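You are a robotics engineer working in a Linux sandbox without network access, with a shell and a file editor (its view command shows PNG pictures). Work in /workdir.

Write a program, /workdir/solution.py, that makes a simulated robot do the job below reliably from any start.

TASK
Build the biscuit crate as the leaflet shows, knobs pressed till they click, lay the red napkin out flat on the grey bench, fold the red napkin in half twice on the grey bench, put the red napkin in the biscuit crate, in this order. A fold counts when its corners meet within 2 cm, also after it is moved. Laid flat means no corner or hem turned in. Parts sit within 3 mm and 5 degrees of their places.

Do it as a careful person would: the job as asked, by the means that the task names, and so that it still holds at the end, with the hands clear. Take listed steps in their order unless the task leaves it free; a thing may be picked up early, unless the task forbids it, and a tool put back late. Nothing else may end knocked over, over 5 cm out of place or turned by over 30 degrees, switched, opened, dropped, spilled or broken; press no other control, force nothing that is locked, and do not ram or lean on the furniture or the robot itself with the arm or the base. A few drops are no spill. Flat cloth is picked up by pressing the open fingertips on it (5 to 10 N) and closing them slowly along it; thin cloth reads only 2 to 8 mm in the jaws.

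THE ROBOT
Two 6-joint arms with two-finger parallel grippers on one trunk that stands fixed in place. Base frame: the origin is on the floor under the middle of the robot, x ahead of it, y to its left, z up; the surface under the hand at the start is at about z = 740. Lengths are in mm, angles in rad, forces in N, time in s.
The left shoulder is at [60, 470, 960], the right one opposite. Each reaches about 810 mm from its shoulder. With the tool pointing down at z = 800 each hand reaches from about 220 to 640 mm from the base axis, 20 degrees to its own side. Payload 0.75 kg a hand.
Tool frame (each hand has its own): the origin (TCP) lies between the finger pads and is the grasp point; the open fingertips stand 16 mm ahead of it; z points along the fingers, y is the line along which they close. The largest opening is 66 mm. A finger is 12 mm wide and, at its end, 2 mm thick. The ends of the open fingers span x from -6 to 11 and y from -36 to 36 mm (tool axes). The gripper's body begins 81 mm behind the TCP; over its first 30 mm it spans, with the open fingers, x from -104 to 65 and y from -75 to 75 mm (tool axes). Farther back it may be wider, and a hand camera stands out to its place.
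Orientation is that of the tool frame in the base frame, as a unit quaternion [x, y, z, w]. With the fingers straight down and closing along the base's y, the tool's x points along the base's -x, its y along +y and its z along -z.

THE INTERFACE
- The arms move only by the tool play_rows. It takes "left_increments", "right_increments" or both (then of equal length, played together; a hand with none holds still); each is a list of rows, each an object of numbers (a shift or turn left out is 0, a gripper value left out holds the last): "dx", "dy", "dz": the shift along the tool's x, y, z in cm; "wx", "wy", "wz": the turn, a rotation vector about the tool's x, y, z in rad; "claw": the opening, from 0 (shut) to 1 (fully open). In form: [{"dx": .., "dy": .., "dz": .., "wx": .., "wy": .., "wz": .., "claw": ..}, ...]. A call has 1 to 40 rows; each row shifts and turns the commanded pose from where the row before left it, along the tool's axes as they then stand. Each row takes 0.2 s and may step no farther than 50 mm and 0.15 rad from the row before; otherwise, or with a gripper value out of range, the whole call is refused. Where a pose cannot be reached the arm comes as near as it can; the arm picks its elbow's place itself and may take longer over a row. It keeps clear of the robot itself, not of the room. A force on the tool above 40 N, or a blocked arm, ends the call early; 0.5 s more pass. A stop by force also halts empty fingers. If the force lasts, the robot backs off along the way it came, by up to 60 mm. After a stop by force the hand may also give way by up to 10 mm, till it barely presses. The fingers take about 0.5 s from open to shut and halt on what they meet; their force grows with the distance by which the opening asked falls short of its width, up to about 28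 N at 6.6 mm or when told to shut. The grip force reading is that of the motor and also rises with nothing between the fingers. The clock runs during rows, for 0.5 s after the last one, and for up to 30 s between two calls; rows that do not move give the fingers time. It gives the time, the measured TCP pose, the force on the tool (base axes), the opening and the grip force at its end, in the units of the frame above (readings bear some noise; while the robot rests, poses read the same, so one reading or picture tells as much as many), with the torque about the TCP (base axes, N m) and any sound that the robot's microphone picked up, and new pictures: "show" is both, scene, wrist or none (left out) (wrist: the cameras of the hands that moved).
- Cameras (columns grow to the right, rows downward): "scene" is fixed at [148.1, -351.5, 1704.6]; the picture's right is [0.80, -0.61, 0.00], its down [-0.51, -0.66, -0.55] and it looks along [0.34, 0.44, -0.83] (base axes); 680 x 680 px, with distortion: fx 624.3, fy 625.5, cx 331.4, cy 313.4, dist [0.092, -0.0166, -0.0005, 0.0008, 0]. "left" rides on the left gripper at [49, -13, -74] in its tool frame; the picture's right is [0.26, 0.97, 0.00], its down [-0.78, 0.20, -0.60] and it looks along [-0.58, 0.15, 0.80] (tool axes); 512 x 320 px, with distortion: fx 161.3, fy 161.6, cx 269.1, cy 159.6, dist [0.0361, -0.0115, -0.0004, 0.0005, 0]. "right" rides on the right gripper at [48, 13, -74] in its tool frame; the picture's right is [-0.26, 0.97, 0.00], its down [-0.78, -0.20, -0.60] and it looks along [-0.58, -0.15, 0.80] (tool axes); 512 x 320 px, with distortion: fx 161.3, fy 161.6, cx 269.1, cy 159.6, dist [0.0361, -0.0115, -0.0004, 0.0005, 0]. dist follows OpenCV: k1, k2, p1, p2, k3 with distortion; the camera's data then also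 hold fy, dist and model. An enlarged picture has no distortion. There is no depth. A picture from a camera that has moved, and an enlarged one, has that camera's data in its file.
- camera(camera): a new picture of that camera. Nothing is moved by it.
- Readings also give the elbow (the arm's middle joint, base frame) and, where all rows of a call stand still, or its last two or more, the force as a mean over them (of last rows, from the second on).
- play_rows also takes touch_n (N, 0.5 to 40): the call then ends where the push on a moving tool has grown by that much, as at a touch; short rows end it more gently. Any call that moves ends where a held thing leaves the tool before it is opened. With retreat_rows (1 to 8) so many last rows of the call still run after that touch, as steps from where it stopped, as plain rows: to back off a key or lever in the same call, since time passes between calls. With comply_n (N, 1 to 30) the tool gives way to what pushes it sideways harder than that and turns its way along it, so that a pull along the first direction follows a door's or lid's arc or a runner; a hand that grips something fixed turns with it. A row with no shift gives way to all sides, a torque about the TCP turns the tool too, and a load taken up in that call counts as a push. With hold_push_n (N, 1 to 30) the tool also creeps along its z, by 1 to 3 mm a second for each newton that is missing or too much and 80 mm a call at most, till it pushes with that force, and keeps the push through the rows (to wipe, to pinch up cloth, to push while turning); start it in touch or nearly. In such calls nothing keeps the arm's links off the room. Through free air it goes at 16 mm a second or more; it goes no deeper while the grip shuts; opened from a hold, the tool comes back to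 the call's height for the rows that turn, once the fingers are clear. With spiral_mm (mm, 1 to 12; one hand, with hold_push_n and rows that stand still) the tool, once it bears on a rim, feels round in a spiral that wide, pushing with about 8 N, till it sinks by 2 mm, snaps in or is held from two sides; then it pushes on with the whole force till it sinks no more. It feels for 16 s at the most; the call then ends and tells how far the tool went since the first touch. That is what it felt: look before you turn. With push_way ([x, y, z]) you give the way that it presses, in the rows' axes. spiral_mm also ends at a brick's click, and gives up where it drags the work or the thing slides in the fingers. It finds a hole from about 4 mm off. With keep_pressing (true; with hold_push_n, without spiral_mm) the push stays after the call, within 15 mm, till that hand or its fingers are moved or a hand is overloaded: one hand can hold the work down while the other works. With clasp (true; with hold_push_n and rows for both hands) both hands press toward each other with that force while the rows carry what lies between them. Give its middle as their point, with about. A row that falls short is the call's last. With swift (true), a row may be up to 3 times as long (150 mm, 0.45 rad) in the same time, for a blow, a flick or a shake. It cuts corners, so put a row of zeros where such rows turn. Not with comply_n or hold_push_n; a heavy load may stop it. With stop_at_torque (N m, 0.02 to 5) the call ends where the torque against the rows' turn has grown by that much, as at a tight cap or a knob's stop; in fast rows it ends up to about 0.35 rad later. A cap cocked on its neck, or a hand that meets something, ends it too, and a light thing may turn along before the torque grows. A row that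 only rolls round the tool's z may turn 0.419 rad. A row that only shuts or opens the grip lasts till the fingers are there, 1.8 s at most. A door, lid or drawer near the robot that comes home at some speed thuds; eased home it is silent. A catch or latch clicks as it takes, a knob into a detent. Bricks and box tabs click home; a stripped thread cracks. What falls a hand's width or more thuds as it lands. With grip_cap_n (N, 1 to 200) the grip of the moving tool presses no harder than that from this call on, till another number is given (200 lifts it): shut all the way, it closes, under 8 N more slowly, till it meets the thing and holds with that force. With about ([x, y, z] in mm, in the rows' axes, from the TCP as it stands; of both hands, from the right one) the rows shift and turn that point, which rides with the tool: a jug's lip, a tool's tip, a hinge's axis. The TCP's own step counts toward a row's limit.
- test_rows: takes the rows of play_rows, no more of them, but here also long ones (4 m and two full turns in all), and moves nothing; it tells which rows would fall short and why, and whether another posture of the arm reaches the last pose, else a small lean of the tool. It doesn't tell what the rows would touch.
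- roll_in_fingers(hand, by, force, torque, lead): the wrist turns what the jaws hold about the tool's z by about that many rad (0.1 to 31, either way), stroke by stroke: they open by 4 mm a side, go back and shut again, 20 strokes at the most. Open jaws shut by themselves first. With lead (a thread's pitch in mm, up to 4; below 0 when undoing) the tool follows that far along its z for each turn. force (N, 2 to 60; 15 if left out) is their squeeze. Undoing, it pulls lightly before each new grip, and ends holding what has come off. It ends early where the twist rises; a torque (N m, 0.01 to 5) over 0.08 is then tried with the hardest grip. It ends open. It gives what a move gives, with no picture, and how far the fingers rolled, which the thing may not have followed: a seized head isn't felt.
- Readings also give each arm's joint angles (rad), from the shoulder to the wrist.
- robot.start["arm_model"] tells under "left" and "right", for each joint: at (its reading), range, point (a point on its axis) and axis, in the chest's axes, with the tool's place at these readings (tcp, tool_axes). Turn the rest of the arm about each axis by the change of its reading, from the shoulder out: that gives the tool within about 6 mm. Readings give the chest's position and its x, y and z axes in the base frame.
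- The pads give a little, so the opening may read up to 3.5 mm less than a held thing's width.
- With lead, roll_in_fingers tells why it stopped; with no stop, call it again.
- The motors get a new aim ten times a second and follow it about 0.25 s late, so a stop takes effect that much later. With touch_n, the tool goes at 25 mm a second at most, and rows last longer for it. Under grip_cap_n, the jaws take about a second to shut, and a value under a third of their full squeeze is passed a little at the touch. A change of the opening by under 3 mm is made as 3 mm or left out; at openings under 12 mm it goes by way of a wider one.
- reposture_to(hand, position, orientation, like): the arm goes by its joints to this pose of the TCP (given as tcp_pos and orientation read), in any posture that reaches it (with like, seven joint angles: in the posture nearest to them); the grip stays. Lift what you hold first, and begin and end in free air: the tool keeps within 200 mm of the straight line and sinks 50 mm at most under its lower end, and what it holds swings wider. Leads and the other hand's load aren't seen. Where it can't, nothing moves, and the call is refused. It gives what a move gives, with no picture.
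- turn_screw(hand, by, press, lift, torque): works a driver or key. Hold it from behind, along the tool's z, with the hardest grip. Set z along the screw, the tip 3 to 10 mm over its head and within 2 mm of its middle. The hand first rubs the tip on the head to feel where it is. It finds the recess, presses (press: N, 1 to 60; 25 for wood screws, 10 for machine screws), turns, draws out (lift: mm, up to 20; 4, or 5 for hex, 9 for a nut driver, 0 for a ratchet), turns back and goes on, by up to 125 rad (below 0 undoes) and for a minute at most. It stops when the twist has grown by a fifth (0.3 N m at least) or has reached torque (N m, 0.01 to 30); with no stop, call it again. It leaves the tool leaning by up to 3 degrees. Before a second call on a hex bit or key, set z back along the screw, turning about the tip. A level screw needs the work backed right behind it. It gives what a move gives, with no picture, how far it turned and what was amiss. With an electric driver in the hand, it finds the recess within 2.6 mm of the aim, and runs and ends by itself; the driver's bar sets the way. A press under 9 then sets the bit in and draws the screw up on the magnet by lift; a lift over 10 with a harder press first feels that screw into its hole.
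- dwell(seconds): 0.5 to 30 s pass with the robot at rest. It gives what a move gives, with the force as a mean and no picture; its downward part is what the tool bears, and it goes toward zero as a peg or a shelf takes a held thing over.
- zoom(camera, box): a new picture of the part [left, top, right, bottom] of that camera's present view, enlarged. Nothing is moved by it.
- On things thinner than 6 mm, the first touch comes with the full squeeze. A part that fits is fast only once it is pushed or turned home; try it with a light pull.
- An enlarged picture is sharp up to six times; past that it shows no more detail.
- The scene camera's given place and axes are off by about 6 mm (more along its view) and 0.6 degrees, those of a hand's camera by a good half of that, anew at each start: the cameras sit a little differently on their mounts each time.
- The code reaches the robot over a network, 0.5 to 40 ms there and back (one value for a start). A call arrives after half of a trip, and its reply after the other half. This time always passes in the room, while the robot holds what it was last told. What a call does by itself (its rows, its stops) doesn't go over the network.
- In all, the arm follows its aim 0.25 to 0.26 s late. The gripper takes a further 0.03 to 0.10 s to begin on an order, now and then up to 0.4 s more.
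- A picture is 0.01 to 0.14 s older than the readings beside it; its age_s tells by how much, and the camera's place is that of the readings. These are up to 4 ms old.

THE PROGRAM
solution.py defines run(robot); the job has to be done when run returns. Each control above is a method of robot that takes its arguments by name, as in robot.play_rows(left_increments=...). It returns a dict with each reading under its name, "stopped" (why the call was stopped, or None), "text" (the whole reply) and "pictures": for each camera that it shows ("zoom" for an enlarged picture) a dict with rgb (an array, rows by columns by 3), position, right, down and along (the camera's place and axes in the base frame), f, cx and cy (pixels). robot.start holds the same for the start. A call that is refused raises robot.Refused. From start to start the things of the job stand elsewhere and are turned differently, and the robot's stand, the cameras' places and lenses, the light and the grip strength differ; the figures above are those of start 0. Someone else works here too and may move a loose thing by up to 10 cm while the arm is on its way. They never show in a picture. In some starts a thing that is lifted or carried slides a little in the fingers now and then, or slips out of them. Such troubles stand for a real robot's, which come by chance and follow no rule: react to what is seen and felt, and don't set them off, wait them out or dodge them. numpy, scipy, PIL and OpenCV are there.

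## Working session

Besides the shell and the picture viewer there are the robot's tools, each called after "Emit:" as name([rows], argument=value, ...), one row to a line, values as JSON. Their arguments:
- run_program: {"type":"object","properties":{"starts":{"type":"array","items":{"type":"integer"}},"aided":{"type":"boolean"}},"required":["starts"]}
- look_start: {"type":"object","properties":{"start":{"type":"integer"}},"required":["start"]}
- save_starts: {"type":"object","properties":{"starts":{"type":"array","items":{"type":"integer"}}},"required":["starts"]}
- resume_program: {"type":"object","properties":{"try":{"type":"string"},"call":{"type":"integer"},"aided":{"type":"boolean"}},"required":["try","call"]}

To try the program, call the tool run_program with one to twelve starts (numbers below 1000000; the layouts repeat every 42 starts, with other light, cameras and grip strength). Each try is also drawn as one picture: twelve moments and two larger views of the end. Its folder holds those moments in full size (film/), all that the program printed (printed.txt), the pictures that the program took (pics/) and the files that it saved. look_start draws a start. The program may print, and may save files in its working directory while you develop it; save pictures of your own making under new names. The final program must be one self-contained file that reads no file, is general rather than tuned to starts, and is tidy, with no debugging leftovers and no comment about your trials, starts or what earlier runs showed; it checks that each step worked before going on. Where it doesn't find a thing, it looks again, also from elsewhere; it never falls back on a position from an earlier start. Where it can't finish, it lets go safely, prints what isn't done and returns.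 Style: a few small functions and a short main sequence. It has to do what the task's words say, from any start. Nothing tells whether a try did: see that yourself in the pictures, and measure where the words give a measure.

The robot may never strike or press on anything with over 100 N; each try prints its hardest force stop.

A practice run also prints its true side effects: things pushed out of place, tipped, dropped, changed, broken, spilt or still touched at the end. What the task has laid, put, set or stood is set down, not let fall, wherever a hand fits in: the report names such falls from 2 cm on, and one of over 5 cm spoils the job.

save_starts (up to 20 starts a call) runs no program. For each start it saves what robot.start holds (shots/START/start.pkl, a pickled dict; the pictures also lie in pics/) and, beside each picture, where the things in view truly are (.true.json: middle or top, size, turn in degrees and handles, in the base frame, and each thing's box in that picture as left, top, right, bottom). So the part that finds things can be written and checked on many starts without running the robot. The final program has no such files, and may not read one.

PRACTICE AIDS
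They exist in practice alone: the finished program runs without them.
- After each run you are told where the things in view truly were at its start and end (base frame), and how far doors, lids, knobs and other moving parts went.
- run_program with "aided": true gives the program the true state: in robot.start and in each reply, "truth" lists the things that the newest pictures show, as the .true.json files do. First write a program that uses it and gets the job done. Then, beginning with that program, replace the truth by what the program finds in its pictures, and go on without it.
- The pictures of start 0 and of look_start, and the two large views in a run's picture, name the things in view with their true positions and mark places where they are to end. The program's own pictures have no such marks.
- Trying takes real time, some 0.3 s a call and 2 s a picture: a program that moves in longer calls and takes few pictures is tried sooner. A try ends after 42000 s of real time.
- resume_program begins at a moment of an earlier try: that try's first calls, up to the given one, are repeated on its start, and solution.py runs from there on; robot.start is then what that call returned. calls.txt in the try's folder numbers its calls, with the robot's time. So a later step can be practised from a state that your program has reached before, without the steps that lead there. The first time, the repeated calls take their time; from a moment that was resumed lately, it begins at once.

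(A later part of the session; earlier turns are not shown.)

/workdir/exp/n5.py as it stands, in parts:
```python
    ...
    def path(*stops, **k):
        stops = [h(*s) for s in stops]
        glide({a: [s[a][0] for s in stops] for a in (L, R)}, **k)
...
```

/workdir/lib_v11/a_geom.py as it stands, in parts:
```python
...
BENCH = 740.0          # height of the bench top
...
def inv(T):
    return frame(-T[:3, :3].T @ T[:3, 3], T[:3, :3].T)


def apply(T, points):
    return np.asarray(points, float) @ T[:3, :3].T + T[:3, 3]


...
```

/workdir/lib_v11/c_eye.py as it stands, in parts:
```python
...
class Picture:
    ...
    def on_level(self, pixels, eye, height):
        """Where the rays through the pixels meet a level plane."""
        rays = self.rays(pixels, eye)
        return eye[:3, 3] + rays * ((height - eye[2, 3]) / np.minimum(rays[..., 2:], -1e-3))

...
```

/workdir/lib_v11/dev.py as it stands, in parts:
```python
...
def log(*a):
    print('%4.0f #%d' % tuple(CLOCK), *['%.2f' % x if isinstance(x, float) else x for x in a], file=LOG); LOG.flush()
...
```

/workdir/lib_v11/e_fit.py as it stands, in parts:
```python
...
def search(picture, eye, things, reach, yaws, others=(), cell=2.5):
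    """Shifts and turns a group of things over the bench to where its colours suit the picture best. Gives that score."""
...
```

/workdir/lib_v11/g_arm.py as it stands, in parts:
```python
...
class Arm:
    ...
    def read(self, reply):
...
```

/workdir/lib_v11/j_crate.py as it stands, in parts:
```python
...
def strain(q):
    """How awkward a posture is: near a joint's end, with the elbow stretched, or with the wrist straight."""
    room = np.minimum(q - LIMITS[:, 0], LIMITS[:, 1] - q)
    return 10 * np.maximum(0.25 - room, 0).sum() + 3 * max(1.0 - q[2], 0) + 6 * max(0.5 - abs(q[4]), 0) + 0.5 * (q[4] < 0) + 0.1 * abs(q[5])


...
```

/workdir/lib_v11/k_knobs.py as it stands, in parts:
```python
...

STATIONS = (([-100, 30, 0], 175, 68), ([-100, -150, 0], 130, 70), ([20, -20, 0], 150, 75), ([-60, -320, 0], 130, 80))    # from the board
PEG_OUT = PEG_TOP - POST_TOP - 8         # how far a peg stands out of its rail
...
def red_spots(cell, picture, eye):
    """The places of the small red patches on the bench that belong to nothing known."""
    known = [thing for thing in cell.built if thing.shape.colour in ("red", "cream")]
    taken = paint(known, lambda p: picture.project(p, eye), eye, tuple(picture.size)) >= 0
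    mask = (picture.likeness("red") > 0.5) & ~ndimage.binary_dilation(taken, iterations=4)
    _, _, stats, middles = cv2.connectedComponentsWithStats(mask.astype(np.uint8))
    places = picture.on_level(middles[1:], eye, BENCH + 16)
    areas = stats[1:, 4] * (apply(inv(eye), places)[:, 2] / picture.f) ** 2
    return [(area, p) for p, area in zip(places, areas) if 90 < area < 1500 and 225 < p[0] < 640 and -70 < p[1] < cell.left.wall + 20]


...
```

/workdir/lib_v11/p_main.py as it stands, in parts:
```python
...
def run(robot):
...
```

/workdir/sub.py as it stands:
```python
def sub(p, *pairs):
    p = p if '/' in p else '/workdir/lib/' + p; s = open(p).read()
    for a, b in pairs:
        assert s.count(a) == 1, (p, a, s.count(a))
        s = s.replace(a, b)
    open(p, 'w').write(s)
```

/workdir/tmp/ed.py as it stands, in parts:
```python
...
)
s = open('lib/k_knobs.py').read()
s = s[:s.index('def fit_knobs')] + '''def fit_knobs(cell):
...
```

```bash
cd /workdir; python3 - <<'E'
from sub import sub
sub('lib/k_knobs.py',
 ("([-60, -320, 0], 130, 80))","([-70, -310, 0], 125, 68))"),
 ("    places = picture.on_level(middles[1:], eye, BENCH + 16)\n",
  "    low, high = (picture.on_level(middles[1:], eye, BENCH + up) for up in (14, 30))\n"
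  "    places = np.where(np.all(np.abs(apply(inv(cell.rack.T), high)[:, :2]) < [121, 68], axis=1, keepdims=True), high, low)\n"))
sub('lib/j_crate.py',
 ("    return 10 * np.maximum(0.25 - room, 0).sum() + 3 * max(1.0 - q[2], 0) + 6 * max(0.5 - abs(q[4]), 0) + 0.5 * (q[4] < 0) + 0.1 * abs(q[5])",
  "    straight = np.interp(abs(q[4]), [0, 0.25, 0.5], [20, 1.5, 0])\n"
  "    return 10 * np.maximum(0.25 - room, 0).sum() + 3 * max(1.0 - q[2], 0) + straight + 0.5 * (q[4] < 0) + 0.1 * abs(q[5])"))
E
ls runs | tail -40; for d in runs/093*; do echo == $d; grep -nE "lay out|NAP hang2|NAP round|squares" $d/log.txt | grep -A3 "lay out" | cut -c1-170 | head -24; done | head -150
```

```text
092_start17
092_start2
092_start20
092_start27
092_start31
092_start35
092_start40
092_start5
092_start9
093_start0
093_start11
093_start13
093_start17
093_start2
093_start20
093_start27
093_start31
093_start35
093_start40
093_start5
093_start9
094_start0
095_start0
095_start1
095_start2
095_start3
095_start4
095_start5
096_start1
096_start11
096_start13
096_start17
096_start20
096_start3
096_start35
096_start4
096_start40
096_start6
096_start7
096_start9
== runs/093_start0
== runs/093_start11
393: 983 #908 lay out [-75, 13]
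394: 990 #911    NAP hang2 [[587, 140, 1079], [614, 157, 781], [608, -166, 773], [604, -130, 1079]] 0.21 1084.00
395:1010 #920    NAP round [[307, 165, 741], [565, 150, 740], [580, -167, 741], [317, -163, 746]] 0.80 771.00
396:1010 #920    squares 40 area 0.83
--
495:1366 #1118 lay out [-75, 102]
496:1373 #1121    NAP hang2 [[682, 193, 887], [629, 152, 1040], [573, -137, 1070], [617, -103, 799]] 0.19 1091.00
497:1393 #1130    NAP round [[520, 182, 741], [365, 147, 741], [282, -144, 749], [546, -89, 744]] 0.63 787.00
498:1393 #1130    squares 25 area 0.65
523:1491 #1172 lay out [-59, 75]
524:1500 #1175    NAP hang2 [[599, 171, 777], [613, 137, 1052], [586, -135, 1075], [625, -150, 786]] 0.21 1083.00
525:1519 #1184    NAP round [[559, 175, 741], [307, 159, 741], [308, -160, 741], [565, -135, 745]] 0.78 771.00
526:1519 #1184    squares 51 area 0.83
--
559:1677 #1279 lay out [4, 88]
560:1684 #1282    NAP hang2 [[601, 148, 741], [604, 151, 1070], [583, -130, 1069], [632, -179, 787]] 0.13 1082.00
561:1704 #1291    NAP round [[618, 153, 741], [323, 120, 743], [307, -141, 741], [570, -174, 747]] 0.80 760.00
562:1704 #1291    squares 48 area 0.83
== runs/093_start13
171: 500 #401 lay out [-98, 75]
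172: 507 #404    NAP hang2 [[586, 128, 1057], [576, -142, 1078], [594, -152, 785], [650, 159, 816]] 0.16 1087.00
173: 536 #423    NAP round [[291, 156, 744], [293, -168, 745], [565, -162, 741], [538, 162, 741]] 0.86 764.00
174: 536 #423    squares 50 area 0.82
--
206: 749 #568 lay out [-2, 0]
207: 756 #571    NAP hang2 [[596, 137, 1067], [601, -161, 1056], [573, -182, 761], [606, 147, 753]] 0.13 1076.00
208: 786 #590    NAP round [[293, 149, 741], [285, -164, 741], [571, -184, 741], [588, 145, 741]] 0.90 754.00
209: 786 #590    squares 58 area 0.85
--
242:1008 #741 lay out [-90, 10]
243:1016 #744    NAP hang2 [[634, -140, 792], [605, -163, 1057], [541, -177, 769], [503, -28, 741]] 0.19 1072.00
244:1046 #763    NAP round [[504, -200, 741], [307, -170, 741], [524, -236, 741], [504, -28, 741]] 0.39 792.00
245:1046 #763    squares 26 area 0.40
277:1163 #818 lay out [-97, 75]
278:1170 #821    NAP hang2 [[692, -120, 796], [584, -136, 1068], [605, 132, 1087], [594, 180, 854]] 0.20 1087.00
279:1199 #840    NAP round [[608, -120, 741], [330, -165, 761], [338, 140, 773], [486, 191, 745]] 0.77 773.00
280:1199 #840    squares 37 area 0.71
381:1688 #1062 lay out [-99, 75]
382:1695 #1065    NAP hang2 [[577, 130, 1065], [575, -148, 1065], [657, -144, 777], [595, 151, 818]] 0.19 1078.00
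383:1724 #1084    NAP round [[297, 148, 746], [295, -145, 741], [607, -144, 742], [524, 152, 741]] 0.79 775.00
384:1724 #1084    squares 47 area 0.74
396:1753 #1099 lay out [-89, -24]
397:1760 #1102    NAP hang2 [[575, 119, 1067], [581, -158, 1049], [603, -124, 763], [600, 170, 839]] 0.11 1084.00
== runs/093_start17
248: 707 #573 lay out [-75, 9]
249: 714 #576    NAP hang2 [[587, -170, 1072], [579, 123, 1079], [552, 184, 810], [580, -105, 761]] 0.18 1095.00
250: 729 #583    NAP round [[282, -175, 742], [263, 131, 753], [508, 165, 741], [573, -100, 741]] 0.89 766.00
251: 729 #583    squares 61 area 0.94
--
270: 792 #616 lay out [-90, 2]
271: 800 #619    NAP hang2 [[583, -157, 1095], [572, 126, 1067], [572, 150, 765], [570, -149, 780]] 0.20 1096.00
272: 814 #626    NAP round [[253, -155, 743], [277, 156, 753], [577, 145, 741], [546, -138, 741]] 0.91 770.00
273: 814 #626    squares 63 area 0.96
--
351:1107 #807 lay out [-93, 3]
352:1114 #810    NAP hang2 [[580, -173, 1083], [569, 126, 1066], [581, 142, 764], [562, -159, 783]] 0.18 1096.00
353:1129 #817    NAP round [[262, -173, 741], [268, 144, 755], [592, 139, 741], [528, -152, 741]] 0.91 770.00
354:1129 #817    squares 54 area 0.96
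--
394:1279 #906 lay out [-84, 0]
395:1286 #909    NAP hang2 [[588, -171, 1088], [569, 126, 1067], [575, 148, 768], [573, -157, 784]] 0.19 1097.00
396:1301 #916    NAP round [[244, -150, 741], [265, 145, 754], [561, 145, 741], [544, -147, 741]] 0.93 760.00
397:1301 #916    squares 63 area 0.97
--
435:1441 #1002 lay out [-90, 2]
436:1448 #1005    NAP hang2 [[589, -174, 1069], [571, 126, 1057], [589, 187, 799], [577, -118, 763]] 0.19 1079.00
437:1464 #1012    NAP round [[266, -161, 745], [289, 137, 755], [523, 178, 741], [562, -109, 741]] 0.83 770.00
438:1464 #1012    squares 51 area 0.87
== runs/093_start2
== runs/093_start20
== runs/093_start27
290: 837 #672 lay out [-59, 75]
291: 844 #675    NAP hang2 [[638, -18, 784], [594, -133, 1084], [575, 97, 973], [580, 192, 910]] 0.22 1088.00
292: 860 #682    NAP round [[580, -24, 741], [287, -178, 751], [292, 114, 748], [462, 178, 743]] 0.71 778.00
293: 860 #682    squares 44 area 0.74
306: 889 #698 lay out [-82, 108]
307: 897 #701    NAP hang2 [[677, -97, 790], [579, -140, 1073], [613, 138, 1064], [597, 161, 856]] 0.21 1086.00
308: 912 #708    NAP round [[615, -91, 741], [288, -162, 746], [323, 154, 741], [496, 189, 741]] 0.81 776.00
309: 912 #708    squares 57 area 0.84
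322: 948 #725 lay out [-8, 92]
323: 955 #728    NAP hang2 [[626, -167, 801], [571, -133, 1068], [614, 151, 1042], [624, 157, 787]] 0.17 1084.00
324: 971 #735    NAP round [[552, -167, 741], [295, -155, 744], [329, 159, 741], [546, 150, 741]] 0.77 763.00
325: 971 #735    squares 51 area 0.81
--
357:1108 #820 lay out [-83, 10]
358:1115 #823    NAP hang2 [[636, -75, 749], [601, -163, 1073], [588, 124, 1027], [599, 174, 858]] 0.20 1084.00
359:1131 #830    NAP round [[614, -82, 741], [289, -164, 743], [302, 143, 742], [516, 203, 741]] 0.81 778.00
360:1131 #830    squares 53 area 0.85
372:1160 #845 lay out [5, 89]
373:1167 #848    NAP hang2 [[612, -169, 788], [571, -131, 1070], [602, 151, 1012], [627, 121, 763]] 0.13 1081.00
374:1183 #855    NAP round [[566, -166, 741], [280, -135, 749], [318, 165, 741], [556, 114, 745]] 0.74 783.00
375:1183 #855    squares 48 area 0.77
388:1219 #872 lay out [-105, 89]
389:1226 #875    NAP hang2 [[596, -127, 764], [578, -138, 1069], [576, 149, 1049], [604, 181, 817]] 0.18 1081.00
390:1242 #882    NAP round [[564, -135, 741], [300, -157, 741], [296, 173, 741], [531, 180, 741]] 0.77 783.00
== runs/093_start31
== runs/093_start35
197: 692 #442 lay out [-75, 4]
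198: 699 #445    NAP hang2 [[602, -139, 1075], [585, 124, 1059], [649, -37, 867], [623, -84, 744]] 0.14 1087.00
199: 717 #454    NAP round [[285, -144, 741], [285, 109, 742], [483, -49, 746], [612, -84, 741]] 0.62 778.00
200: 717 #454    squares 38 area 0.68
271:1054 #597 lay out [-75, 60]
272:1062 #600    NAP hang2 [[602, -125, 1065], [595, -107, 761], [568, 195, 808], [591, 148, 1062]] 0.21 1086.00
273:1080 #609    NAP round [[297, -143, 754], [583, -103, 741], [516, 172, 742], [294, 161, 741]] 0.82 771.00
274:1080 #609    squares 56 area 0.86
--
290:1134 #640 lay out [-1, 91]
291:1141 #643    NAP hang2 [[577, -132, 1052], [633, -159, 814], [583, 154, 779], [607, 143, 1061]] 0.12 1086.00
292:1160 #652    NAP round [[308, -153, 747], [563, -150, 741], [533, 166, 741], [306, 150, 741]] 0.76 783.00
293:1160 #652    squares 44 area 0.79
305:1188 #667 lay out [-88, 86]
306:1195 #670    NAP hang2 [[563, -145, 788], [636, -135, 1065], [640, 156, 1078], [603, 160, 810]] 0.19 1091.00
307:1213 #679    NAP round [[510, -143, 741], [339, -148, 742], [378, 167, 742], [513, 158, 760]] 0.66 773.00
308:1213 #679    squares 45 area 0.69
320:1243 #694 lay out [-91, 95]
321:1249 #697    NAP hang2 [[619, -133, 1102], [581, -162, 781], [541, 151, 775], [614, 148, 1092]] 0.23 1102.00
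322:1268 #706    NAP round [[374, -158, 742], [546, -161, 741], [504, 156, 741], [358, 165, 760]] 0.70 761.00
323:1268 #706    squares 48 area 0.74
336:1299 #723 lay out [-178, 90]
337:1306 #726    NAP hang2 [[583, -143, 784], [619, -136, 1087], [611, 151, 1056], [618, 168, 804]] 0.18 1087.00
338:1325 #735    NAP round [[551, -154, 741], [345, -152, 745], [338, 165, 742], [534, 166, 758]] 0.74 772.00
== runs/093_start40
== runs/093_start5
305: 889 #738 lay out [-9, 75]
306: 896 #741    NAP hang2 [[593, -131, 1094], [602, -178, 822], [614, 120, 742], [622, 159, 1053]] 0.13 1099.00
307: 913 #750    NAP round [[292, -137, 745], [527, -165, 741], [642, 132, 741], [327, 174, 741]] 0.90 781.00
308: 913 #750    squares 60 area 0.93
--
347:1023 #826 lay out [-5, 88]
349:1031 #830    NAP hang2 [[599, -128, 1068], [616, -157, 791], [629, 167, 754], [624, 159, 1058]] 0.13 1088.00
350:1049 #839    NAP round [[331, -148, 741], [584, -159, 741], [626, 173, 741], [320, 161, 741]] 0.87 771.00
351:1049 #839    squares 50 area 0.90
--
488:1583 #1107 lay out [-75, -25]
489:1590 #1110    NAP hang2 [[615, -153, 774], [596, -127, 1068], [596, 150, 1082], [642, 157, 793]] 0.10 1088.00
490:1608 #1119    NAP round [[565, -161, 756], [308, -129, 743], [303, 159, 744], [584, 133, 741]] 0.80 778.00
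491:1608 #1119    squares 51 area 0.85
== runs/093_start9
636:2012 #1543 lay out [-22, 75]
637:2019 #1546    NAP hang2 [[576, -132, 1066], [576, -153, 775], [585, 153, 765], [602, 138, 1062]] 0.14 1080.00
```

```bash
cd /workdir; cat show.py; python3 - <<'E'
import glob,re,subprocess,os
fs=[]
for d in sorted(glob.glob('runs/093_start*')):
    L=open(d+'/log.txt').read().split('\n'); flag=False
    for l in L:
        if 'lay out' in l: flag=True
        if flag and 'NAP round' in l:
            n=int(re.search(r'#(\d+)',l).group(1)); c=[f for f in sorted(glob.glob(d+'/v*_look.jpg')) if int(os.path.basename(f)[1:5])<=n]
            fs.append(c[-1]); flag=False
print(len(fs))
subprocess.run(['python3','show.py','330']+fs[:30])
E
```

```text
import sys, glob
from PIL import Image, ImageDraw
# show.py width file... : packs pictures in rows, scaled to a height
H=int(sys.argv[1]); W=1400
ims=[]
for f in sys.argv[2:]:
    i=Image.open(f).convert('RGB')
    if '_s_' in f: i=i.crop((130,130,600,600))
    k=min(H/i.height, W/i.width); i=i.resize((int(i.width*k),int(i.height*k)),Image.LANCZOS)
    ImageDraw.Draw(i).text((3,3),'/'.join(f.split('/')[-2:])[4:-4],fill=(0,0,255)); ims.append(i)
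x=y=0; pos=[]
for i in ims:
    if x+i.width>W: x=0;y+=H
    pos.append((x,y)); x+=i.width
M=Image.new('RGB',(max(p[0]+i.width for p,i in zip(pos,ims)),y+H))
for p,i in zip(pos,ims): M.paste(i,p)
M.save('/workdir/tmp/m.jpg',quality=88); print(M.size)
(1320, 2640)
41
```

View /workdir/tmp/m.jpg

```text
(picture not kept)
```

```bash
cd /workdir; grep -n "on_level(middles" lib/k_knobs.py | head -3; for s in 0 2 20 31 40 9; do echo == $s; grep -E "CHECKPOINT|FAILED|RETRY|KITE|lay out|apex|take hem|PLUCKED|STOP" runs/093_start$s/log.txt | awk '$1>400' | cut -c1-150 | head -42; done
```

```text
69:    low, high = (picture.on_level(middles[1:], eye, BENCH + up) for up in (14, 30))
== 0
1038 #939 RETRY fit_knobs not all knobs are on
1631 #1451 RETRY fit_knobs not all knobs are on
2223 #1963 RETRY fit_knobs not all knobs are on
2223 #1963 BUILD FAILED not all knobs are on
2235 #1970 CHECKPOINT built
2265 #1989 CHECKPOINT room
2265 #1989 RETRY stow_napkin the napkin is not laid flat
2265 #1989 FAILED the napkin is not laid flat
== 2
 408 #381 CHECKPOINT walls
1097 #925 RETRY fit_knobs not all knobs are on
1674 #1389 RETRY fit_knobs not all knobs are on
2253 #1853 RETRY fit_knobs not all knobs are on
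2253 #1853 BUILD FAILED not all knobs are on
2266 #1860 CHECKPOINT built
2295 #1879 CHECKPOINT room
2295 #1879 RETRY stow_napkin the napkin is not laid flat
2295 #1879 FAILED the napkin is not laid flat
== 20
 503 #480    STOP play_rows stopped in row 6 (left hand): the arm was blocked (upper arm on something outside); the commanded pose is now the measured
 530 #500    STOP reposture_to stopped (left hand): the arm was blocked (upper arm on something outside); the commanded pose is now the measured one
 604 #557    STOP reposture_to stopped (left hand): the arm was blocked (upper arm on something outside); the commanded pose is now the measured one
 651 #594    STOP play_rows stopped in row 6 (left hand): the arm was blocked (upper arm on something outside); the commanded pose is now the measured
 753 #671    STOP reposture_to stopped (left hand): the arm was blocked; the commanded pose is now the measured one
 849 #747    STOP reposture_to stopped (left hand): the arm was blocked (upper arm on something outside); the commanded pose is now the measured one
 946 #823    STOP reposture_to stopped (left hand): the arm was blocked (upper arm on something outside); the commanded pose is now the measured one
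 993 #860 RETRY fit_knobs not all knobs are on
1078 #926    STOP reposture_to stopped (left hand): the arm was blocked; the commanded pose is now the measured one
1151 #983    STOP reposture_to stopped (left hand): the arm was blocked; the commanded pose is now the measured one
1222 #1039    STOP play_rows stopped in row 6 (left hand): the arm was blocked (upper arm on something outside); the commanded pose is now the measure
1628 #1357    STOP play_rows stopped in row 6 (left hand): the arm was blocked (upper arm on something outside); the commanded pose is now the measure
1628 #1357 RETRY fit_knobs not all knobs are on
1728 #1440    STOP play_rows stopped in row 6 (left hand): the arm was blocked (upper arm on something outside); the commanded pose is now the measure
1821 #1516    STOP play_rows stopped in row 6 (left hand): the arm was blocked (upper arm on something outside); the commanded pose is now the measure
1869 #1554    STOP play_rows stopped in row 6 (left hand): the arm was blocked (upper arm on something outside); the commanded pose is now the measure
1917 #1593    STOP reposture_to stopped (left hand): the arm was blocked (upper arm on something outside); the commanded pose is now the measured one
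2079 #1725    STOP play_rows stopped in row 6 (left hand): the arm was blocked (upper arm on something outside); the commanded pose is now the measure
2199 #1820 RETRY fit_knobs not all knobs are on
2199 #1820 BUILD FAILED not all knobs are on
2204 #1825    STOP reposture_to stopped (left hand): the arm was blocked (upper arm on something outside); the commanded pose is now the measured one
2206 #1826 CHECKPOINT built
2245 #1850 CHECKPOINT room
2245 #1850 RETRY stow_napkin the napkin is not laid flat
2245 #1850 FAILED the napkin is not laid flat
== 31
1016 #897 RETRY fit_knobs not all knobs are on
1569 #1361 RETRY fit_knobs not all knobs are on
2122 #1825 RETRY fit_knobs not all knobs are on
2122 #1825 BUILD FAILED not all knobs are on
2133 #1832 CHECKPOINT built
2164 #1851 CHECKPOINT room
2164 #1851 RETRY stow_napkin the napkin is not laid flat
2164 #1851 FAILED the napkin is not laid flat
== 40
 889 #807 RETRY fit_knobs not all knobs are on
1286 #1155 RETRY fit_knobs not all knobs are on
1788 #1575 RETRY fit_knobs not all knobs are on
1788 #1575 BUILD FAILED not all knobs are on
1800 #1582 CHECKPOINT built
1837 #1605 CHECKPOINT room
1851 #1615 take hem inf None 0
1870 #1626   PLUCKED 3.20 4.60
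1895 #1635 KITE 225.62 [ 373.  -104.5  741. ] [(0.19, 327), (0.2, 150)] flanks 0 hems 4
1940 #1659    STOP play_rows stopped in row 5 (right hand): the held thing left the tool; the commanded pose is now the measured one
1962 #1668 KITE 260.16 [430.  11. 741.] [(0.11, 263), (0.15, 252), (0.18, 229)] flanks 0 hems 8
1984 #1678    STOP play_rows stopped in row 10 (left hand): the held thing left the tool; the commanded pose is now the measured one
2014 #1692 KITE 386.64 [ 358. -115.  741.] [(0.19, 386)] flanks 0 hems 0
2040 #1702 KITE 396.70 [ 394. -148.  741.] [] flanks 0 hems 0
2067 #1712 KITE 401.69 [ 421. -166.  741.] [] flanks 0 hems 0
2089 #1722    STOP play_rows stopped in row 10 (right hand): the held thing left the tool; the commanded pose is now the measured one
2122 #1737 KITE 385.00 [392.5 134.  741. ] [] flanks 0 hems 0
2148 #1747 KITE 372.23 [418.  132.5 741. ] [] flanks 0 hems 0
2175 #1757 KITE 389.98 [362.5 122.  741. ] [] flanks 0 hems 0
2198 #1768    STOP play_rows stopped in row 3 (left hand): the held thing left the tool; the commanded pose is now the measured one
2228 #1781 KITE 388.90 [ 341.5 -106.   741. ] [] flanks 0 hems 0
2254 #1791 KITE 389.31 [ 349. -112.  741.] [(0.19, 241)] flanks 0 hems 0
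2262 #1794 RETRY stow_napkin the napkin is not laid flat
2262 #1794 FAILED the napkin is not laid flat
== 9
 764 #675 RETRY fit_knobs the left arm cannot reach [278. 479. 765.]
 995 #850 RETRY fit_knobs the left arm cannot reach [278. 479. 765.]
1633 #1365 RETRY fit_knobs not all knobs are on
1633 #1365 BUILD FAILED not all knobs are on
1646 #1372 CHECKPOINT built
1676 #1391 CHECKPOINT room
1709 #1409    STOP play_rows stopped in row 6 (right hand): the held thing left the tool; the commanded pose is now the measured one
1735 #1418 KITE 107.42 [589.  -98.5 741. ] [(0.18, 126)] flanks 0 hems 3
1748 #1425 take hem inf None 0
1770 #1435    STOP play_rows stopped in row 11 (right hand): the held thing left the tool; the commanded pose is now the measured one
1796 #1446 KITE 300.17 [403.  41. 741.] [(0.1, 305), (0.17, 298)] flanks 0 hems 13
1820 #1458    STOP play_rows stopped in row 2 (left hand): the held thing left the tool; the commanded pose is now the measured one
1847 #1473    STOP play_rows stopped in row 3 (left hand): the held thing left the tool; the commanded pose is now the measured one
1878 #1486 KITE 397.76 [ 413.5 -158.5  741. ] [] flanks 0 hems 0
1904 #1496 KITE 402.77 [ 425.5 -169.   741. ] [] flanks 0 hems 0
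1932 #1506 KITE 403.07 [ 428.5 -170.5  741. ] [(0.17, 173), (0.2, 184)] flanks 0 hems 0
1956 #1517    STOP play_rows stopped in row 6 (right hand): the held thing left the tool; the commanded pose is now the measured one
1987 #1531 KITE 395.77 [386.5 143.  741. ] [(0.16, 240)] flanks 1 hems 0
2010 #1542    STOP play_rows stopped in row 2 (left hand): the held thing left the tool; the commanded pose is now the measured one
2012 #1543 lay out [-22, 75]
2030 #1549 RETRY stow_napkin the napkin is not laid flat
2030 #1549 FAILED the napkin is not laid flat
```

```bash
cd /workdir; python3 - <<'E'
import glob,re,subprocess,os
fs=[]
for d in sorted(glob.glob('runs/093_start*')):
    L=open(d+'/log.txt').read().split('\n')
    for l in L:
        if ' KITE ' in l:
            n=int(re.search(r'#(\d+)',l).group(1)); c=[f for f in sorted(glob.glob(d+'/v*_look.jpg')) if int(os.path.basename(f)[1:5])<=n]
            fs.append(c[-1])
print(len(fs))
subprocess.run(['python3','show.py','233']+fs[::2][:42])
E
sed -n '455,505p' runs/093_start20/log.txt | head -0; grep -B6 -m1 "upper arm on" runs/093_start20/log.txt | cut -c1-200
```

```text
(1398, 1631)
83
 488 #472 rise 2.33
 488 #472 plan inf
 488 #472 plan rest 10.31
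 497 #476 pick 0.95 [-1.2 -0.2  0.8] [0.4 1.4 0.4] tool [ 0.8 -0.  -0.6] [-0.6  0.3 -0.8]
 497 #477 at l p [265.1 337.3 840.2] err [ 1.6 -2.7 80.8] [-0.7 -0.2 -0.1] F [ 0.5 -1.8  5.7] w 31.00
 499 #478 shut l p [265.  338.  839.9] err [ 1.6 -2.  80.5] [-0.5 -0.3 -0.1] F [ 1.3 -1.1  5.4] w 0.00
 503 #480    STOP play_rows stopped in row 6 (left hand): the arm was blocked (upper arm on something outside); the commanded pose is now the measured one
```

View /workdir/tmp/m.jpg

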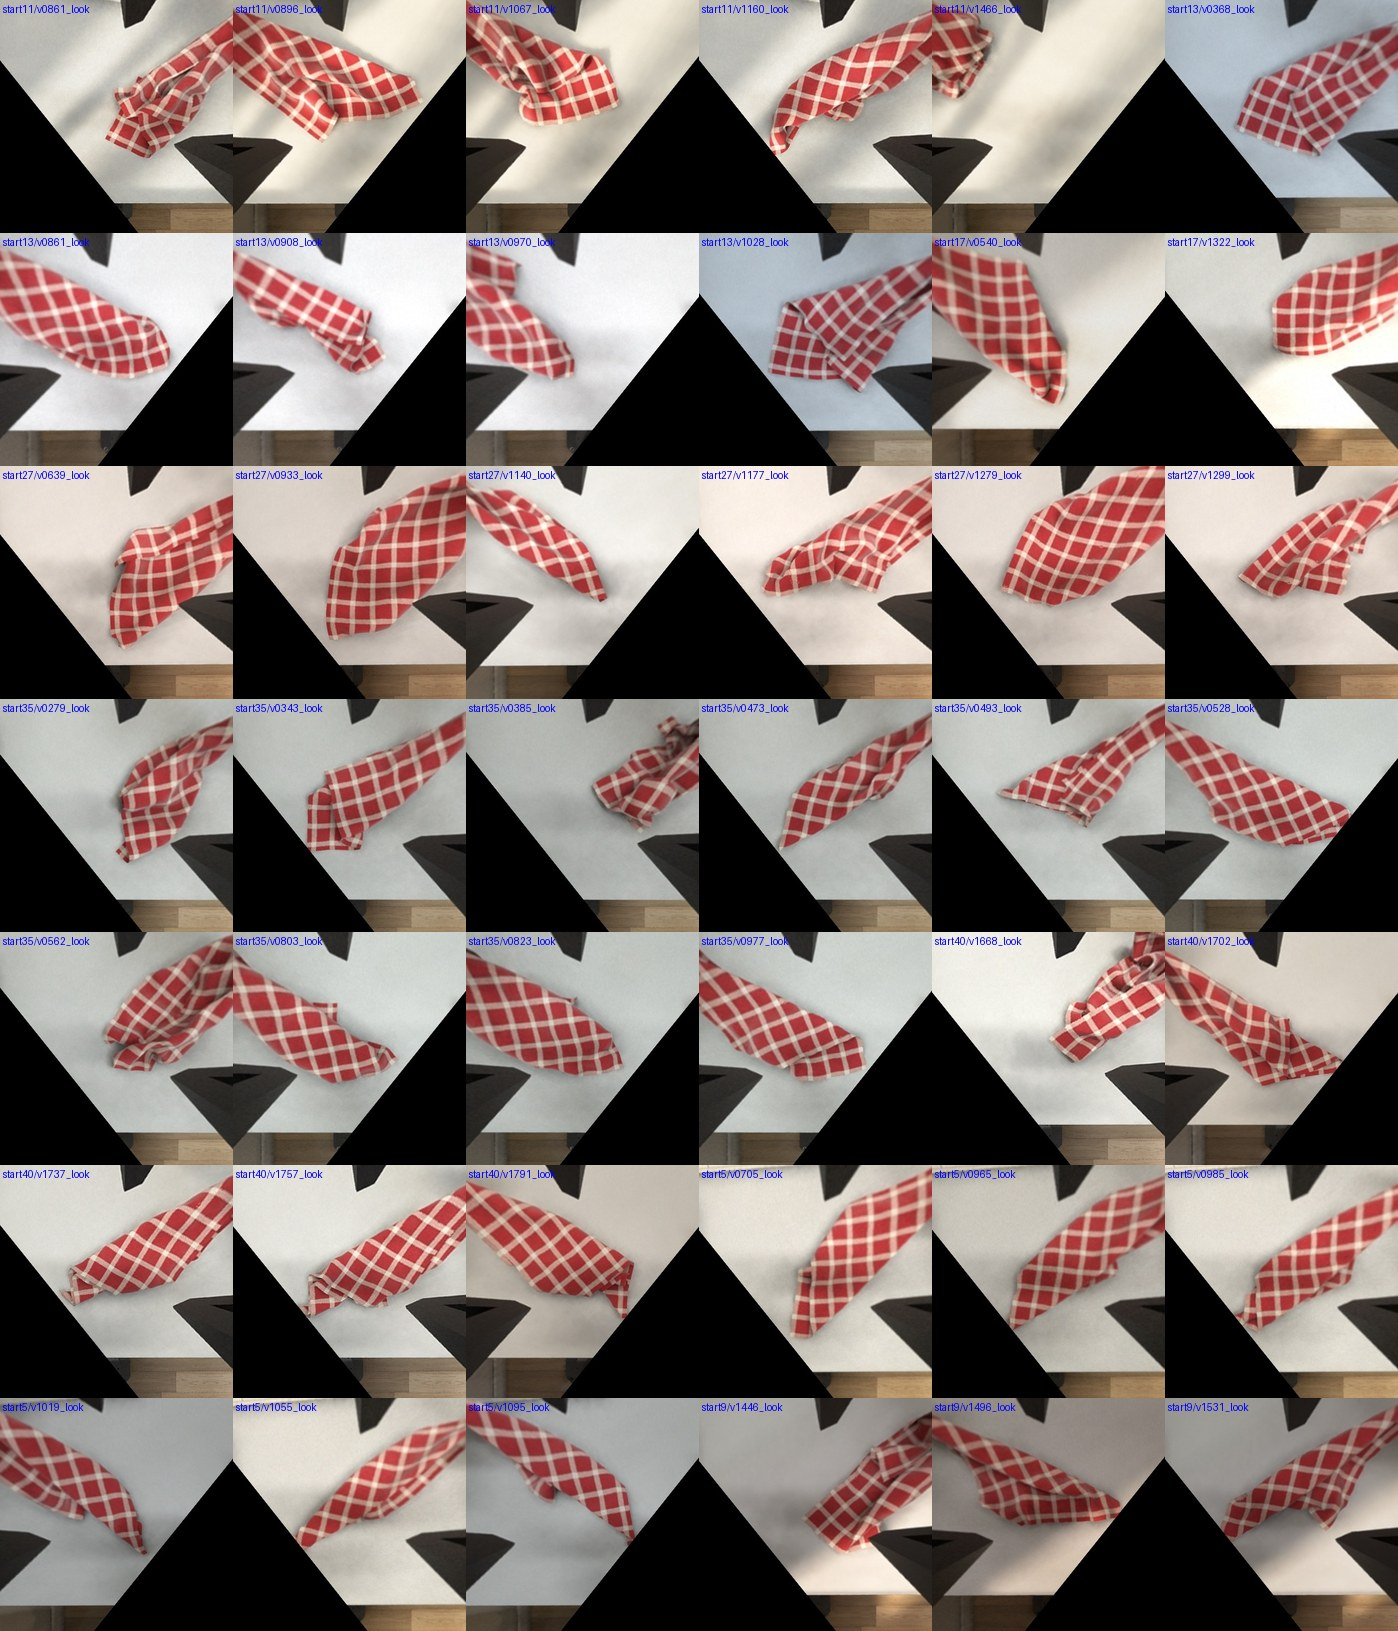

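```bash
cd /workdir; for d in runs/09[0-3]_start*; do python3 - $d <<'E'
import sys,re
d=sys.argv[1]
try: L=open(d+'/log.txt').read().split('\n')
except: sys.exit()
out=[]; on=False
for l in L:
    m=re.match(r'\s*(\d+) #\d+\s+(.*)',l)
    if not m: continue
    t,s=m.groups()
    if s.startswith('KITE'):
        g=re.search(r'KITE ([\d.]+).*flanks (\d+) hems (\d+)',s); out.append('K%d%s%s'%(float(g[1]),'f' if g[2]!='0' else '','h' if g[3]!='0' else '') if g else 'K')
    elif s.startswith('SCOOPED'): out.append('s')
    elif s.startswith('PLUCKED'): out.append('p')
    elif s.startswith('NAP tri'): out.append('TRI%s'%s.split()[-2])
    elif s.startswith('lay out'): out.append('LAY')
    elif s.startswith('STRETCH'): out.append('~')
    elif s.startswith('NAP round'): out.append('[%s]'%s.split()[-2])
    elif s.startswith('CHECKPOINT') : out.append('<%s@%s>'%(s.split()[1],t))
if any(o[0]=='K' for o in out): print(d[5:],' '.join(out))
E
done
```

```text
093_start11 s <walls@341> <built@722> <room@758> [0.23] [0.23] [0.23] s K319h s K397 K391fh s LAY [0.80] ~ [0.97] ~ [1.00] <flat@1062> s <once@1109> [0.59] s s K242h s K329h s TRI0.39 s s LAY [0.63] s K369 K388f s LAY [0.78] ~ [0.92] ~ [0.87] ~ [0.93] ~ [0.88] ~ [0.92] s LAY [0.80] ~ [0.82] ~ [0.93] <flat@1757> s <once@1800> s [0.25] s K74 [0.15] s K110
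093_start13 s <built@314> <room@346> [0.22] s K365 K367h s TRI0.49 s LAY [0.86] ~ [0.88] ~ [0.87] ~ [0.88] ~ [0.87] ~ [0.90] s LAY [0.90] ~ [0.89] ~ [0.94] ~ [0.92] ~ [0.94] ~ [0.92] s LAY [0.39] s K370h s TRI0.37 s LAY [0.77] s K301 s K302h s K296 s K264h s s K293 s K369h s TRI0.35 K380h s TRI0.60 s LAY [0.79] s LAY [0.86] ~ [0.90] ~ [0.97] ~ [0.96] ~ [0.98] ~ [0.97] s
093_start17 s <walls@351> <built@497> <room@528> [0.19] s K299 s K360h s TRI0.66 s LAY [0.89] ~ [0.93] s LAY [0.91] ~ [0.93] ~ [0.93] ~ [0.96] ~ [0.97] ~ [0.97] s [0.97] ~ [0.99] ~ [0.98] ~ [0.98] ~ [0.99] ~ [1.00] s LAY [0.91] ~ [0.99] ~ [0.98] ~ [0.99] ~ [0.99] ~ [0.99] s LAY [0.93] ~ [0.93] ~ [0.94] ~ [0.95] ~ [0.95] ~ [0.96] s LAY [0.83] s LAY [0.86] ~ [0.93] ~ [0.96] ~ [0.95] ~ [0.96] ~ [0.95] s LAY [0.85] ~ [0.81] ~ [0.81] ~ [0.81] ~ [0.80] ~ [0.82] s LAY [0.71] s LAY [0.67] s LAY [0.72] s K278h s K281h s K378f s LAY
093_start27 s <walls@335> <built@687> <room@716> [0.26] s K356h s TRI0.38 s LAY [0.71] s LAY [0.81] s LAY [0.77] ~ [0.92] ~ [0.90] ~ [0.94] ~ [0.94] ~ [0.96] s LAY [0.81] s LAY [0.74] s LAY [0.77] s s K347 K380h s TRI0.61 s LAY [0.85] ~ [0.82] ~ [0.86] ~ [0.88] ~ [0.90] ~ [0.88] s s [0.20] s K242h s K333 K321 s K375f [0.41] s K339h s TRI0.52 s LAY [0.46] s K365 K364 K344fh s LAY
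093_start35 s <built@220> <room@251> [0.20] s K345 K324 s s K318 s K382 K170h [0.23] s K226 s K370h s TRI0.58 s LAY [0.62] s K371 K386 K344 s K403 K401 K265h s K302h s K353f s LAY [0.82] ~ [0.76] s LAY [0.76] s LAY [0.66] s LAY [0.70] s LAY [0.74] [0.74] s [0.70] s s K371 K373 K365h s TRI0.44 s LAY [0.83] s s K371fh s LAY [0.68] s LAY [0.46] s K379h s TRI0.33 s LAY [0.78] ~ [0.89] s [0.86] ~ [0.82] ~
093_start40 s <walls@344> <built@1800> <room@1837> [0.21] p K225h [0.27] s K260h s K386 K396 K401 s K385 K372 K389 s K388 K389
093_start5 s <walls@344> <built@656> <room@684> [0.20] s K368h s TRI0.37 K381h s TRI0.40 s LAY [0.90] [0.90] s [0.89] [0.89] s LAY [0.87] ~ [0.90] ~ [0.99] <flat@1097> s <once@1138> [0.48] s K290h s K393 K366 K393 s K378 K373 K363 s K396 K415 [0.44] s K390f s LAY [0.80] ~ [0.76] ~ [0.91] ~ [0.91] ~ [0.90] ~ [0.89] s [0.90] ~ [0.88] ~ [0.88] ~ [0.91] ~ [0.90] ~ [0.89] [0.89] ~ [0.88] ~ [0.91] ~ [0.91] ~
093_start9 s <walls@382> <built@1646> <room@1676> [0.20] s K107h [0.17] s K300h s s K397 K402 K403 s K395f s LAY
```

```bash
cd /workdir; for s in 11 5; do awk '/CHECKPOINT flat/{f=1} f{print} /RETRY stow/{f=0}' runs/093_start$s/log.txt | cut -c1-230; echo; done; ls runs/093_start11 | grep -E "^[ph]" | tail -40 | tr '\n' ' '
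```

```text
1062 #952 CHECKPOINT flat
1067 #956    NAP laid1 [[302, 173, 741], [618, 154, 741], [633, -163, 741], [301, -159, 746]] 1.00 747.00
1067 #956       gaps laid1 [317, 472, 332, 317, 446, 332]
1067 #956    squares 64 area 1.04
1067 #956    flat: ripple 9.05 missing 3.00 [7. 7.]
1067 #956   plan left 0.06 [298.  146.8 742.    0.    0.  -89.5] 1
1067 #956   plan right 0.24 [ 300.4 -140.8  742.     0.     0.   -89.5] 1
1074 #961   edges (array([290. , 146.8, 741. ]), 0.4785086601423245) (array([ 292.4, -140.9,  741. ]), 0.4785086601423245) [290.5 146.8 741. ] [ 292.9 -140.9  741. ]
1074 #961   plan left 0.06 [298.5 146.9 742.    0.    0.  -89.5] 1
1074 #961   plan right 0.24 [ 300.9 -140.8  742.     0.     0.   -89.5] 1
1088 #968   straddle [-0.1  1.2 -0.1  2.1] [-2.1  1.2  0.2  2.3]
1091 #969    STOP play_rows stopped in row 11 (right hand): the held thing left the tool; the commanded pose is now the measured one
1092 #970   JAM left 9.80
1097 #973    STOP play_rows stopped in row 5 (left hand): the held thing left the tool; the commanded pose is now the measured one
1098 #974   SCOOPED 30.00 [9.4, 2.3] [2.0, 2.3] [0.1, 1.8]
1098 #975     up l p [308.1 145.  777.9] err [-0.2  1.8 -2.8] [0.1 0.3 0.2] F [ 0.   1.6 -6.8] w 2.00
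1098 #976     up r p [ 309.7 -146.2  776.6] err [-1.  -1.7 -2.4] [-0.2  0.4  0.1] F [-1.5  0.7 -6.8] w 2.30
1098 #977    NAP scooped [[288, 166, 741], [603, 151, 741], [619, -163, 741], [317, -144, 778]] 0.95 778.00
1098 #977       gaps scooped [315, 467, 314, 314, 413, 305]
1098 #978 far [ 608.5 -169.5  741. ] [609.6 164.4 741. ]
1106 #980    NAP over [[330, 14, 741], [584, 150, 741], [633, -163, 741], [573, -147, 761]] 0.59 775.00
1106 #980       gaps over [288, 351, 292, 317, 298, 65]
1106 #981     over l p [568.1 143.  760.9] err [-1.3  1.3 -4. ] [ 0.3  0.4 -0.3] F [ 3.6 -1.7  3.1] w 2.00
1106 #982     over r p [ 565.9 -150.5  759.3] err [-2.  -1.9 -4. ] [-0.3  0.3 -0.2] F [13.7  9.8 -5.3] w 2.30
1109 #985    NAP out [[330, 13, 741], [583, 150, 741], [631, -163, 741], [597, -149, 753]] 0.59 775.00
1109 #985       gaps out [288, 349, 313, 317, 300, 39]
1109 #985 CHECKPOINT once
1118 #991    NAP laid2 [[330, 13, 741], [583, 150, 741], [631, -163, 741], [597, -149, 753]] 0.59 775.00
1118 #991       gaps laid2 [288, 349, 313, 317, 300, 39]
1118 #991 NEAT 2 [116.5 119.5   8.1   9.1] squares 27 regular 16 [16.6 17.6 17.7 18.1 18.5 21.8]
1118 #991 RETRY stow_napkin the napkin is not neatly folded
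1757 #1323 CHECKPOINT flat
1762 #1327    NAP laid1 [[637, 157, 741], [309, 153, 747], [299, -154, 741], [629, -164, 749]] 0.93 753.00
1762 #1327       gaps laid1 [328, 459, 321, 307, 450, 330]
1762 #1327    squares 64 area 0.98
1762 #1327    flat: ripple 11.59 missing 3.30 [7. 7.]
1762 #1327   plan left 0.07 [312.8 134.5 742.    0.   -0.  -92.8] 1
1762 #1327   plan right 0.25 [ 300.1 -126.1  742.     0.    -0.   -92.8] 1
1769 #1332   edges (array([304.9, 134.9, 741. ]), -2.797459201728387) (array([ 292.1, -125.7,  741. ]), -2.797459201728387) [302.4 135.  741. ] [ 291.6 -125.6  741. ]
1769 #1332   plan left 0.07 [310.4 134.6 742.    0.   -0.  -92.8] 1
1769 #1332   plan right 0.25 [ 299.6 -126.   742.     0.    -0.   -92.8] 1
1783 #1339   straddle [-0.3  1.1  0.1  1.9] [-1.7  0.9 -0.4  1.5]
1786 #1340    STOP play_rows stopped in row 11 (right hand): the held thing left the tool; the commanded pose is now the measured one
1789 #1342   SCOOPED 30.00 [2.0, 2.0] [2.3, 2.0] [1.6, 1.7]
1789 #1343     up l p [318.9 132.2 777. ] err [-1.1  1.8 -3.7] [ 0.3  0.3 -0.3] F [-1.8  1.  -7.1] w 2.30
1789 #1344     up r p [ 308.8 -131.2  775.8] err [-0.6 -0.9 -3. ] [-0.3  0.3  0. ] F [ 0.1  0.  -7.4] w 2.00
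1789 #1345    NAP scooped [[628, 153, 741], [328, 139, 778], [318, -143, 782], [608, -174, 749]] 0.89 782.00
1789 #1345       gaps scooped [303, 431, 328, 282, 421, 294]
1789 #1346 far [ 605.8 -170.9  741. ] [618.7 152.6 741. ]
1796 #1348    NAP over [[632, 151, 741], [582, 124, 759], [579, -167, 759], [608, -175, 749]] 0.48 770.00
1796 #1348       gaps over [60, 323, 327, 291, 300, 32]
1796 #1349     over l p [573.7 116.7 759. ] err [-1.8  1.  -5.4] [ 0.2  0.5 -0.2] F [ 3.  -2.5  4. ] w 2.30
1796 #1350     over r p [ 565.5 -150.1  759.7] err [-0.6 -1.4 -3.5] [-0.2  0.5 -0.1] F [13.5  8.5 -5. ] w 2.00
1800 #1353    NAP out [[634, 150, 741], [634, 127, 744], [584, -181, 745], [606, -176, 748]] 0.48 760.00
1800 #1353       gaps out [23, 335, 327, 312, 304, 23]
1800 #1353 CHECKPOINT once
1809 #1359    NAP laid2 [[634, 150, 741], [634, 127, 744], [584, -181, 745], [606, -176, 748]] 0.48 760.00
1809 #1359       gaps laid2 [23, 335, 327, 312, 304, 23]
1809 #1359 NEAT 2 [-8.3  5.7  5.1  5.2] squares 30 regular 22 [ 9.9 11.1 11.7 13.2 13.3 16.3]
1842 #1375    NAP laid2 [[647, -37, 741], [625, -45, 744], [311, -73, 745], [319, -90, 747]] 0.49 759.00
1842 #1375       gaps laid2 [24, 338, 332, 315, 309, 19]
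1842 #1375 NEAT 2 [3.3 3.3 4.1 4.1] squares 33 regular 25 [ 9.2 10.1 10.2 11.5 11.7 12.2]
1842 #1375   plan left 2.57 [307.8  52.  744.5  -0.5  -0.1  99.6] -1
1842 #1375   plan right 0.23 [327.6 -65.2 742.    0.    0.  -80.4] 1
1849 #1380   edges (array([291. ,  49.1, 741. ]), 9.610023189106698) (array([310.8, -68.1, 741. ]), 9.610023189106698) [291.5  49.2 741. ] [306.4 -68.8 741. ]
1849 #1380   plan left 2.57 [308.2  52.  744.5  -0.5  -0.1  99.6] -1
1849 #1380   plan right 0.23 [323.2 -66.  742.    0.    0.  -80.4] 1
1863 #1387   straddle [ 3.9  0.9 -0.4  1.1] [-1.8  1.7 -0.2  2.7]
1866 #1388    STOP play_rows stopped in row 11 (right hand): the held thing left the tool; the commanded pose is now the measured one
1868 #1389    STOP play_rows stopped in row 5 (left hand): the held thing left the tool; the commanded pose is now the measured one
1871 #1391   SCOOPED 48 [3.1, 3.1] [3.1, 2.7] [0.6, 18.7]
1871 #1392     up l p [321.4  66.6 778.3] err [ 0.7  1.3 -2.7] [ 0.1  0.3 -0.2] F [ 6.7 -8.9 -7.6] w 3.10
1871 #1393     up r p [336.4 -67.3 776.1] err [-1.3 -0.  -3.4] [-0.2  0.2  0.3] F [-0.4  1.  -6.2] w 2.70
1871 #1394    NAP scooped [[627, -44, 741], [606, -50, 745], [343, -68, 779], [345, -69, 785]] 0.43 796.00
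1871 #1394       gaps scooped [22, 288, 287, 266, 265, 6]
1871 #1395 far [621.3 -49.  741. ] [595.2 114.8 741. ]
1879 #1397    NAP over [[630, -42, 741], [608, -48, 743], [564, -39, 762], [564, -42, 769]] 0.25 782.00
1879 #1397       gaps over [23, 69, 72, 49, 51, 8]
1879 #1398     over l p [541.4  97.1 757. ] err [-0.7 -0.6 -4.2] [ 0.2  0.  -0.3] F [-2.2 -0.5  3.1] w 2.70
1879 #1399     over r p [557.7 -37.5 760.9] err [ 0.3  0.3 -1.2] [ 0. -0. -0.] F [-3.4 -0.8  4.6] w 2.70
1879 #1399 RETRY stow_napkin the right arm cannot reach [611. -31. 780.]

1097 #871 CHECKPOINT flat
1101 #875    NAP laid1 [[306, -157, 741], [639, -150, 741], [633, 183, 741], [318, 157, 741]] 0.99 750.00
1101 #875       gaps laid1 [333, 472, 314, 333, 444, 316]
1101 #875    squares 64 area 1.03
1101 #875    flat: ripple 9.38 missing 5.40 [7. 7.]
1101 #875   plan left 0.07 [294.  137.  742.    0.    0.  -89.7] 1
1101 #875   plan right 0.24 [ 295.5 -145.8  742.     0.     0.   -89.7] 1
1107 #880   edges (array([286., 137., 741.]), 0.2892150264240456) (array([ 287.5, -145.8,  741. ]), 0.2892150264240456) [286.5 137.  741. ] [ 288.  -145.8  741. ]
1107 #880   plan left 0.07 [294.5 137.  742.    0.    0.  -89.7] 1
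1107 #880   plan right 0.24 [ 296.  -145.8  742.     0.     0.   -89.7] 1
1121 #887   straddle [-1.8  1.3 -0.   2.2] [-3.4  1.   0.1  1.8]
1124 #888    STOP play_rows stopped in row 11 (left hand): the held thing left the tool; the commanded pose is now the measured one
1127 #890   SCOOPED 30.00 [2.3, 2.1] [1.8, 1.8] [24.0, 0.7]
1127 #891     up l p [302.4 134.4 775.4] err [-1.9  1.1 -3.8] [0.4 0.5 0. ] F [-1.5  1.  -7.6] w 1.80
1127 #892     up r p [ 303.9 -150.   774.7] err [-2.  -0.5 -2.9] [-0.4  0.1 -0.2] F [-2.1 -0.1 -7.1] w 1.80
1127 #893    NAP scooped [[315, -161, 773], [612, -145, 741], [602, 189, 741], [318, 159, 760]] 0.90 777.00
1127 #893       gaps scooped [299, 454, 320, 334, 423, 286]
1127 #894 far [ 596.9 -155.8  741. ] [587.1 167.4 741. ]
1135 #896    NAP over [[574, -146, 756], [604, -142, 741], [614, 188, 741], [564, 172, 744]] 0.47 771.00
1135 #896       gaps over [34, 337, 318, 330, 317, 53]
1135 #897     over l p [546.5 148.7 762.1] err [-1.9  0.1 -2.9] [ 0.3  0.2 -0.3] F [ 1.5 -3.2  4.6] w 1.80
1135 #898     over r p [ 553.1 -137.   758.5] err [-2.5 -0.8 -4.8] [-0.5  0.7 -0.1] F [-0.5  1.2  3.7] w 1.80
1138 #901    NAP out [[600, -145, 746], [599, -146, 741], [626, 185, 741], [601, 163, 761]] 0.48 761.00
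1138 #901       gaps out [5, 331, 308, 332, 310, 39]
1138 #901 CHECKPOINT once
1146 #907    NAP laid2 [[600, -145, 746], [599, -146, 741], [626, 185, 741], [601, 163, 761]] 0.48 761.00
1146 #907       gaps laid2 [5, 331, 308, 332, 310, 39]
1146 #907 NEAT 2 [-14.2  -4.2  14.5  17.5] squares 31 regular 22 [10.9 11.1 12.5 13.4 13.6 13.6]
1146 #907 RETRY stow_napkin the napkin is not neatly folded

h0091_look.jpg h0797_look.jpg h0820_look.jpg h0843_look.jpg h0864_look.jpg h0899_look.jpg h1008_look.jpg h1009_look.jpg h1024_look.jpg h1046_look.jpg h1070_look.jpg h1092_look.jpg h1109_look.jpg h1133_look.jpg h1163_look.jpg h1268_look.jpg h1269_look.jpg h1419_look.jpg h1447_look.jpg p0975_upl.jpg p0976_upr.jpg p0981_overl.jpg p0982_overr.jpg p1343_upl.jpg p1344_upr.jpg p1349_overl.jpg p1350_overr.jpg p1392_upl.jpg p1393_upr.jpg p1398_overl.jpg p1399_overr.jpg pics printed.txt 
```

```bash
cd /workdir; python3 show.py 340 runs/093_start11/p134[349]*.jpg runs/093_start11/p1350*.jpg runs/093_start5/p089*.jpg runs/093_start11/p139*.jpg runs/093_start11/v1326_look.jpg runs/093_start11/v1358_look.jpg runs/093_start5/v0874_look.jpg runs/093_start5/v0906_look.jpg
```

```text
Traceback (most recent call last):
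  File "/workdir/show.py", line 7, in <module>
    i=Image.open(f).convert('RGB')
      ~~~~~~~~~~^^^
FileNotFoundError: [Errno 2] No such file or directory: 'runs/093_start11/v1326_look.jpg'
```

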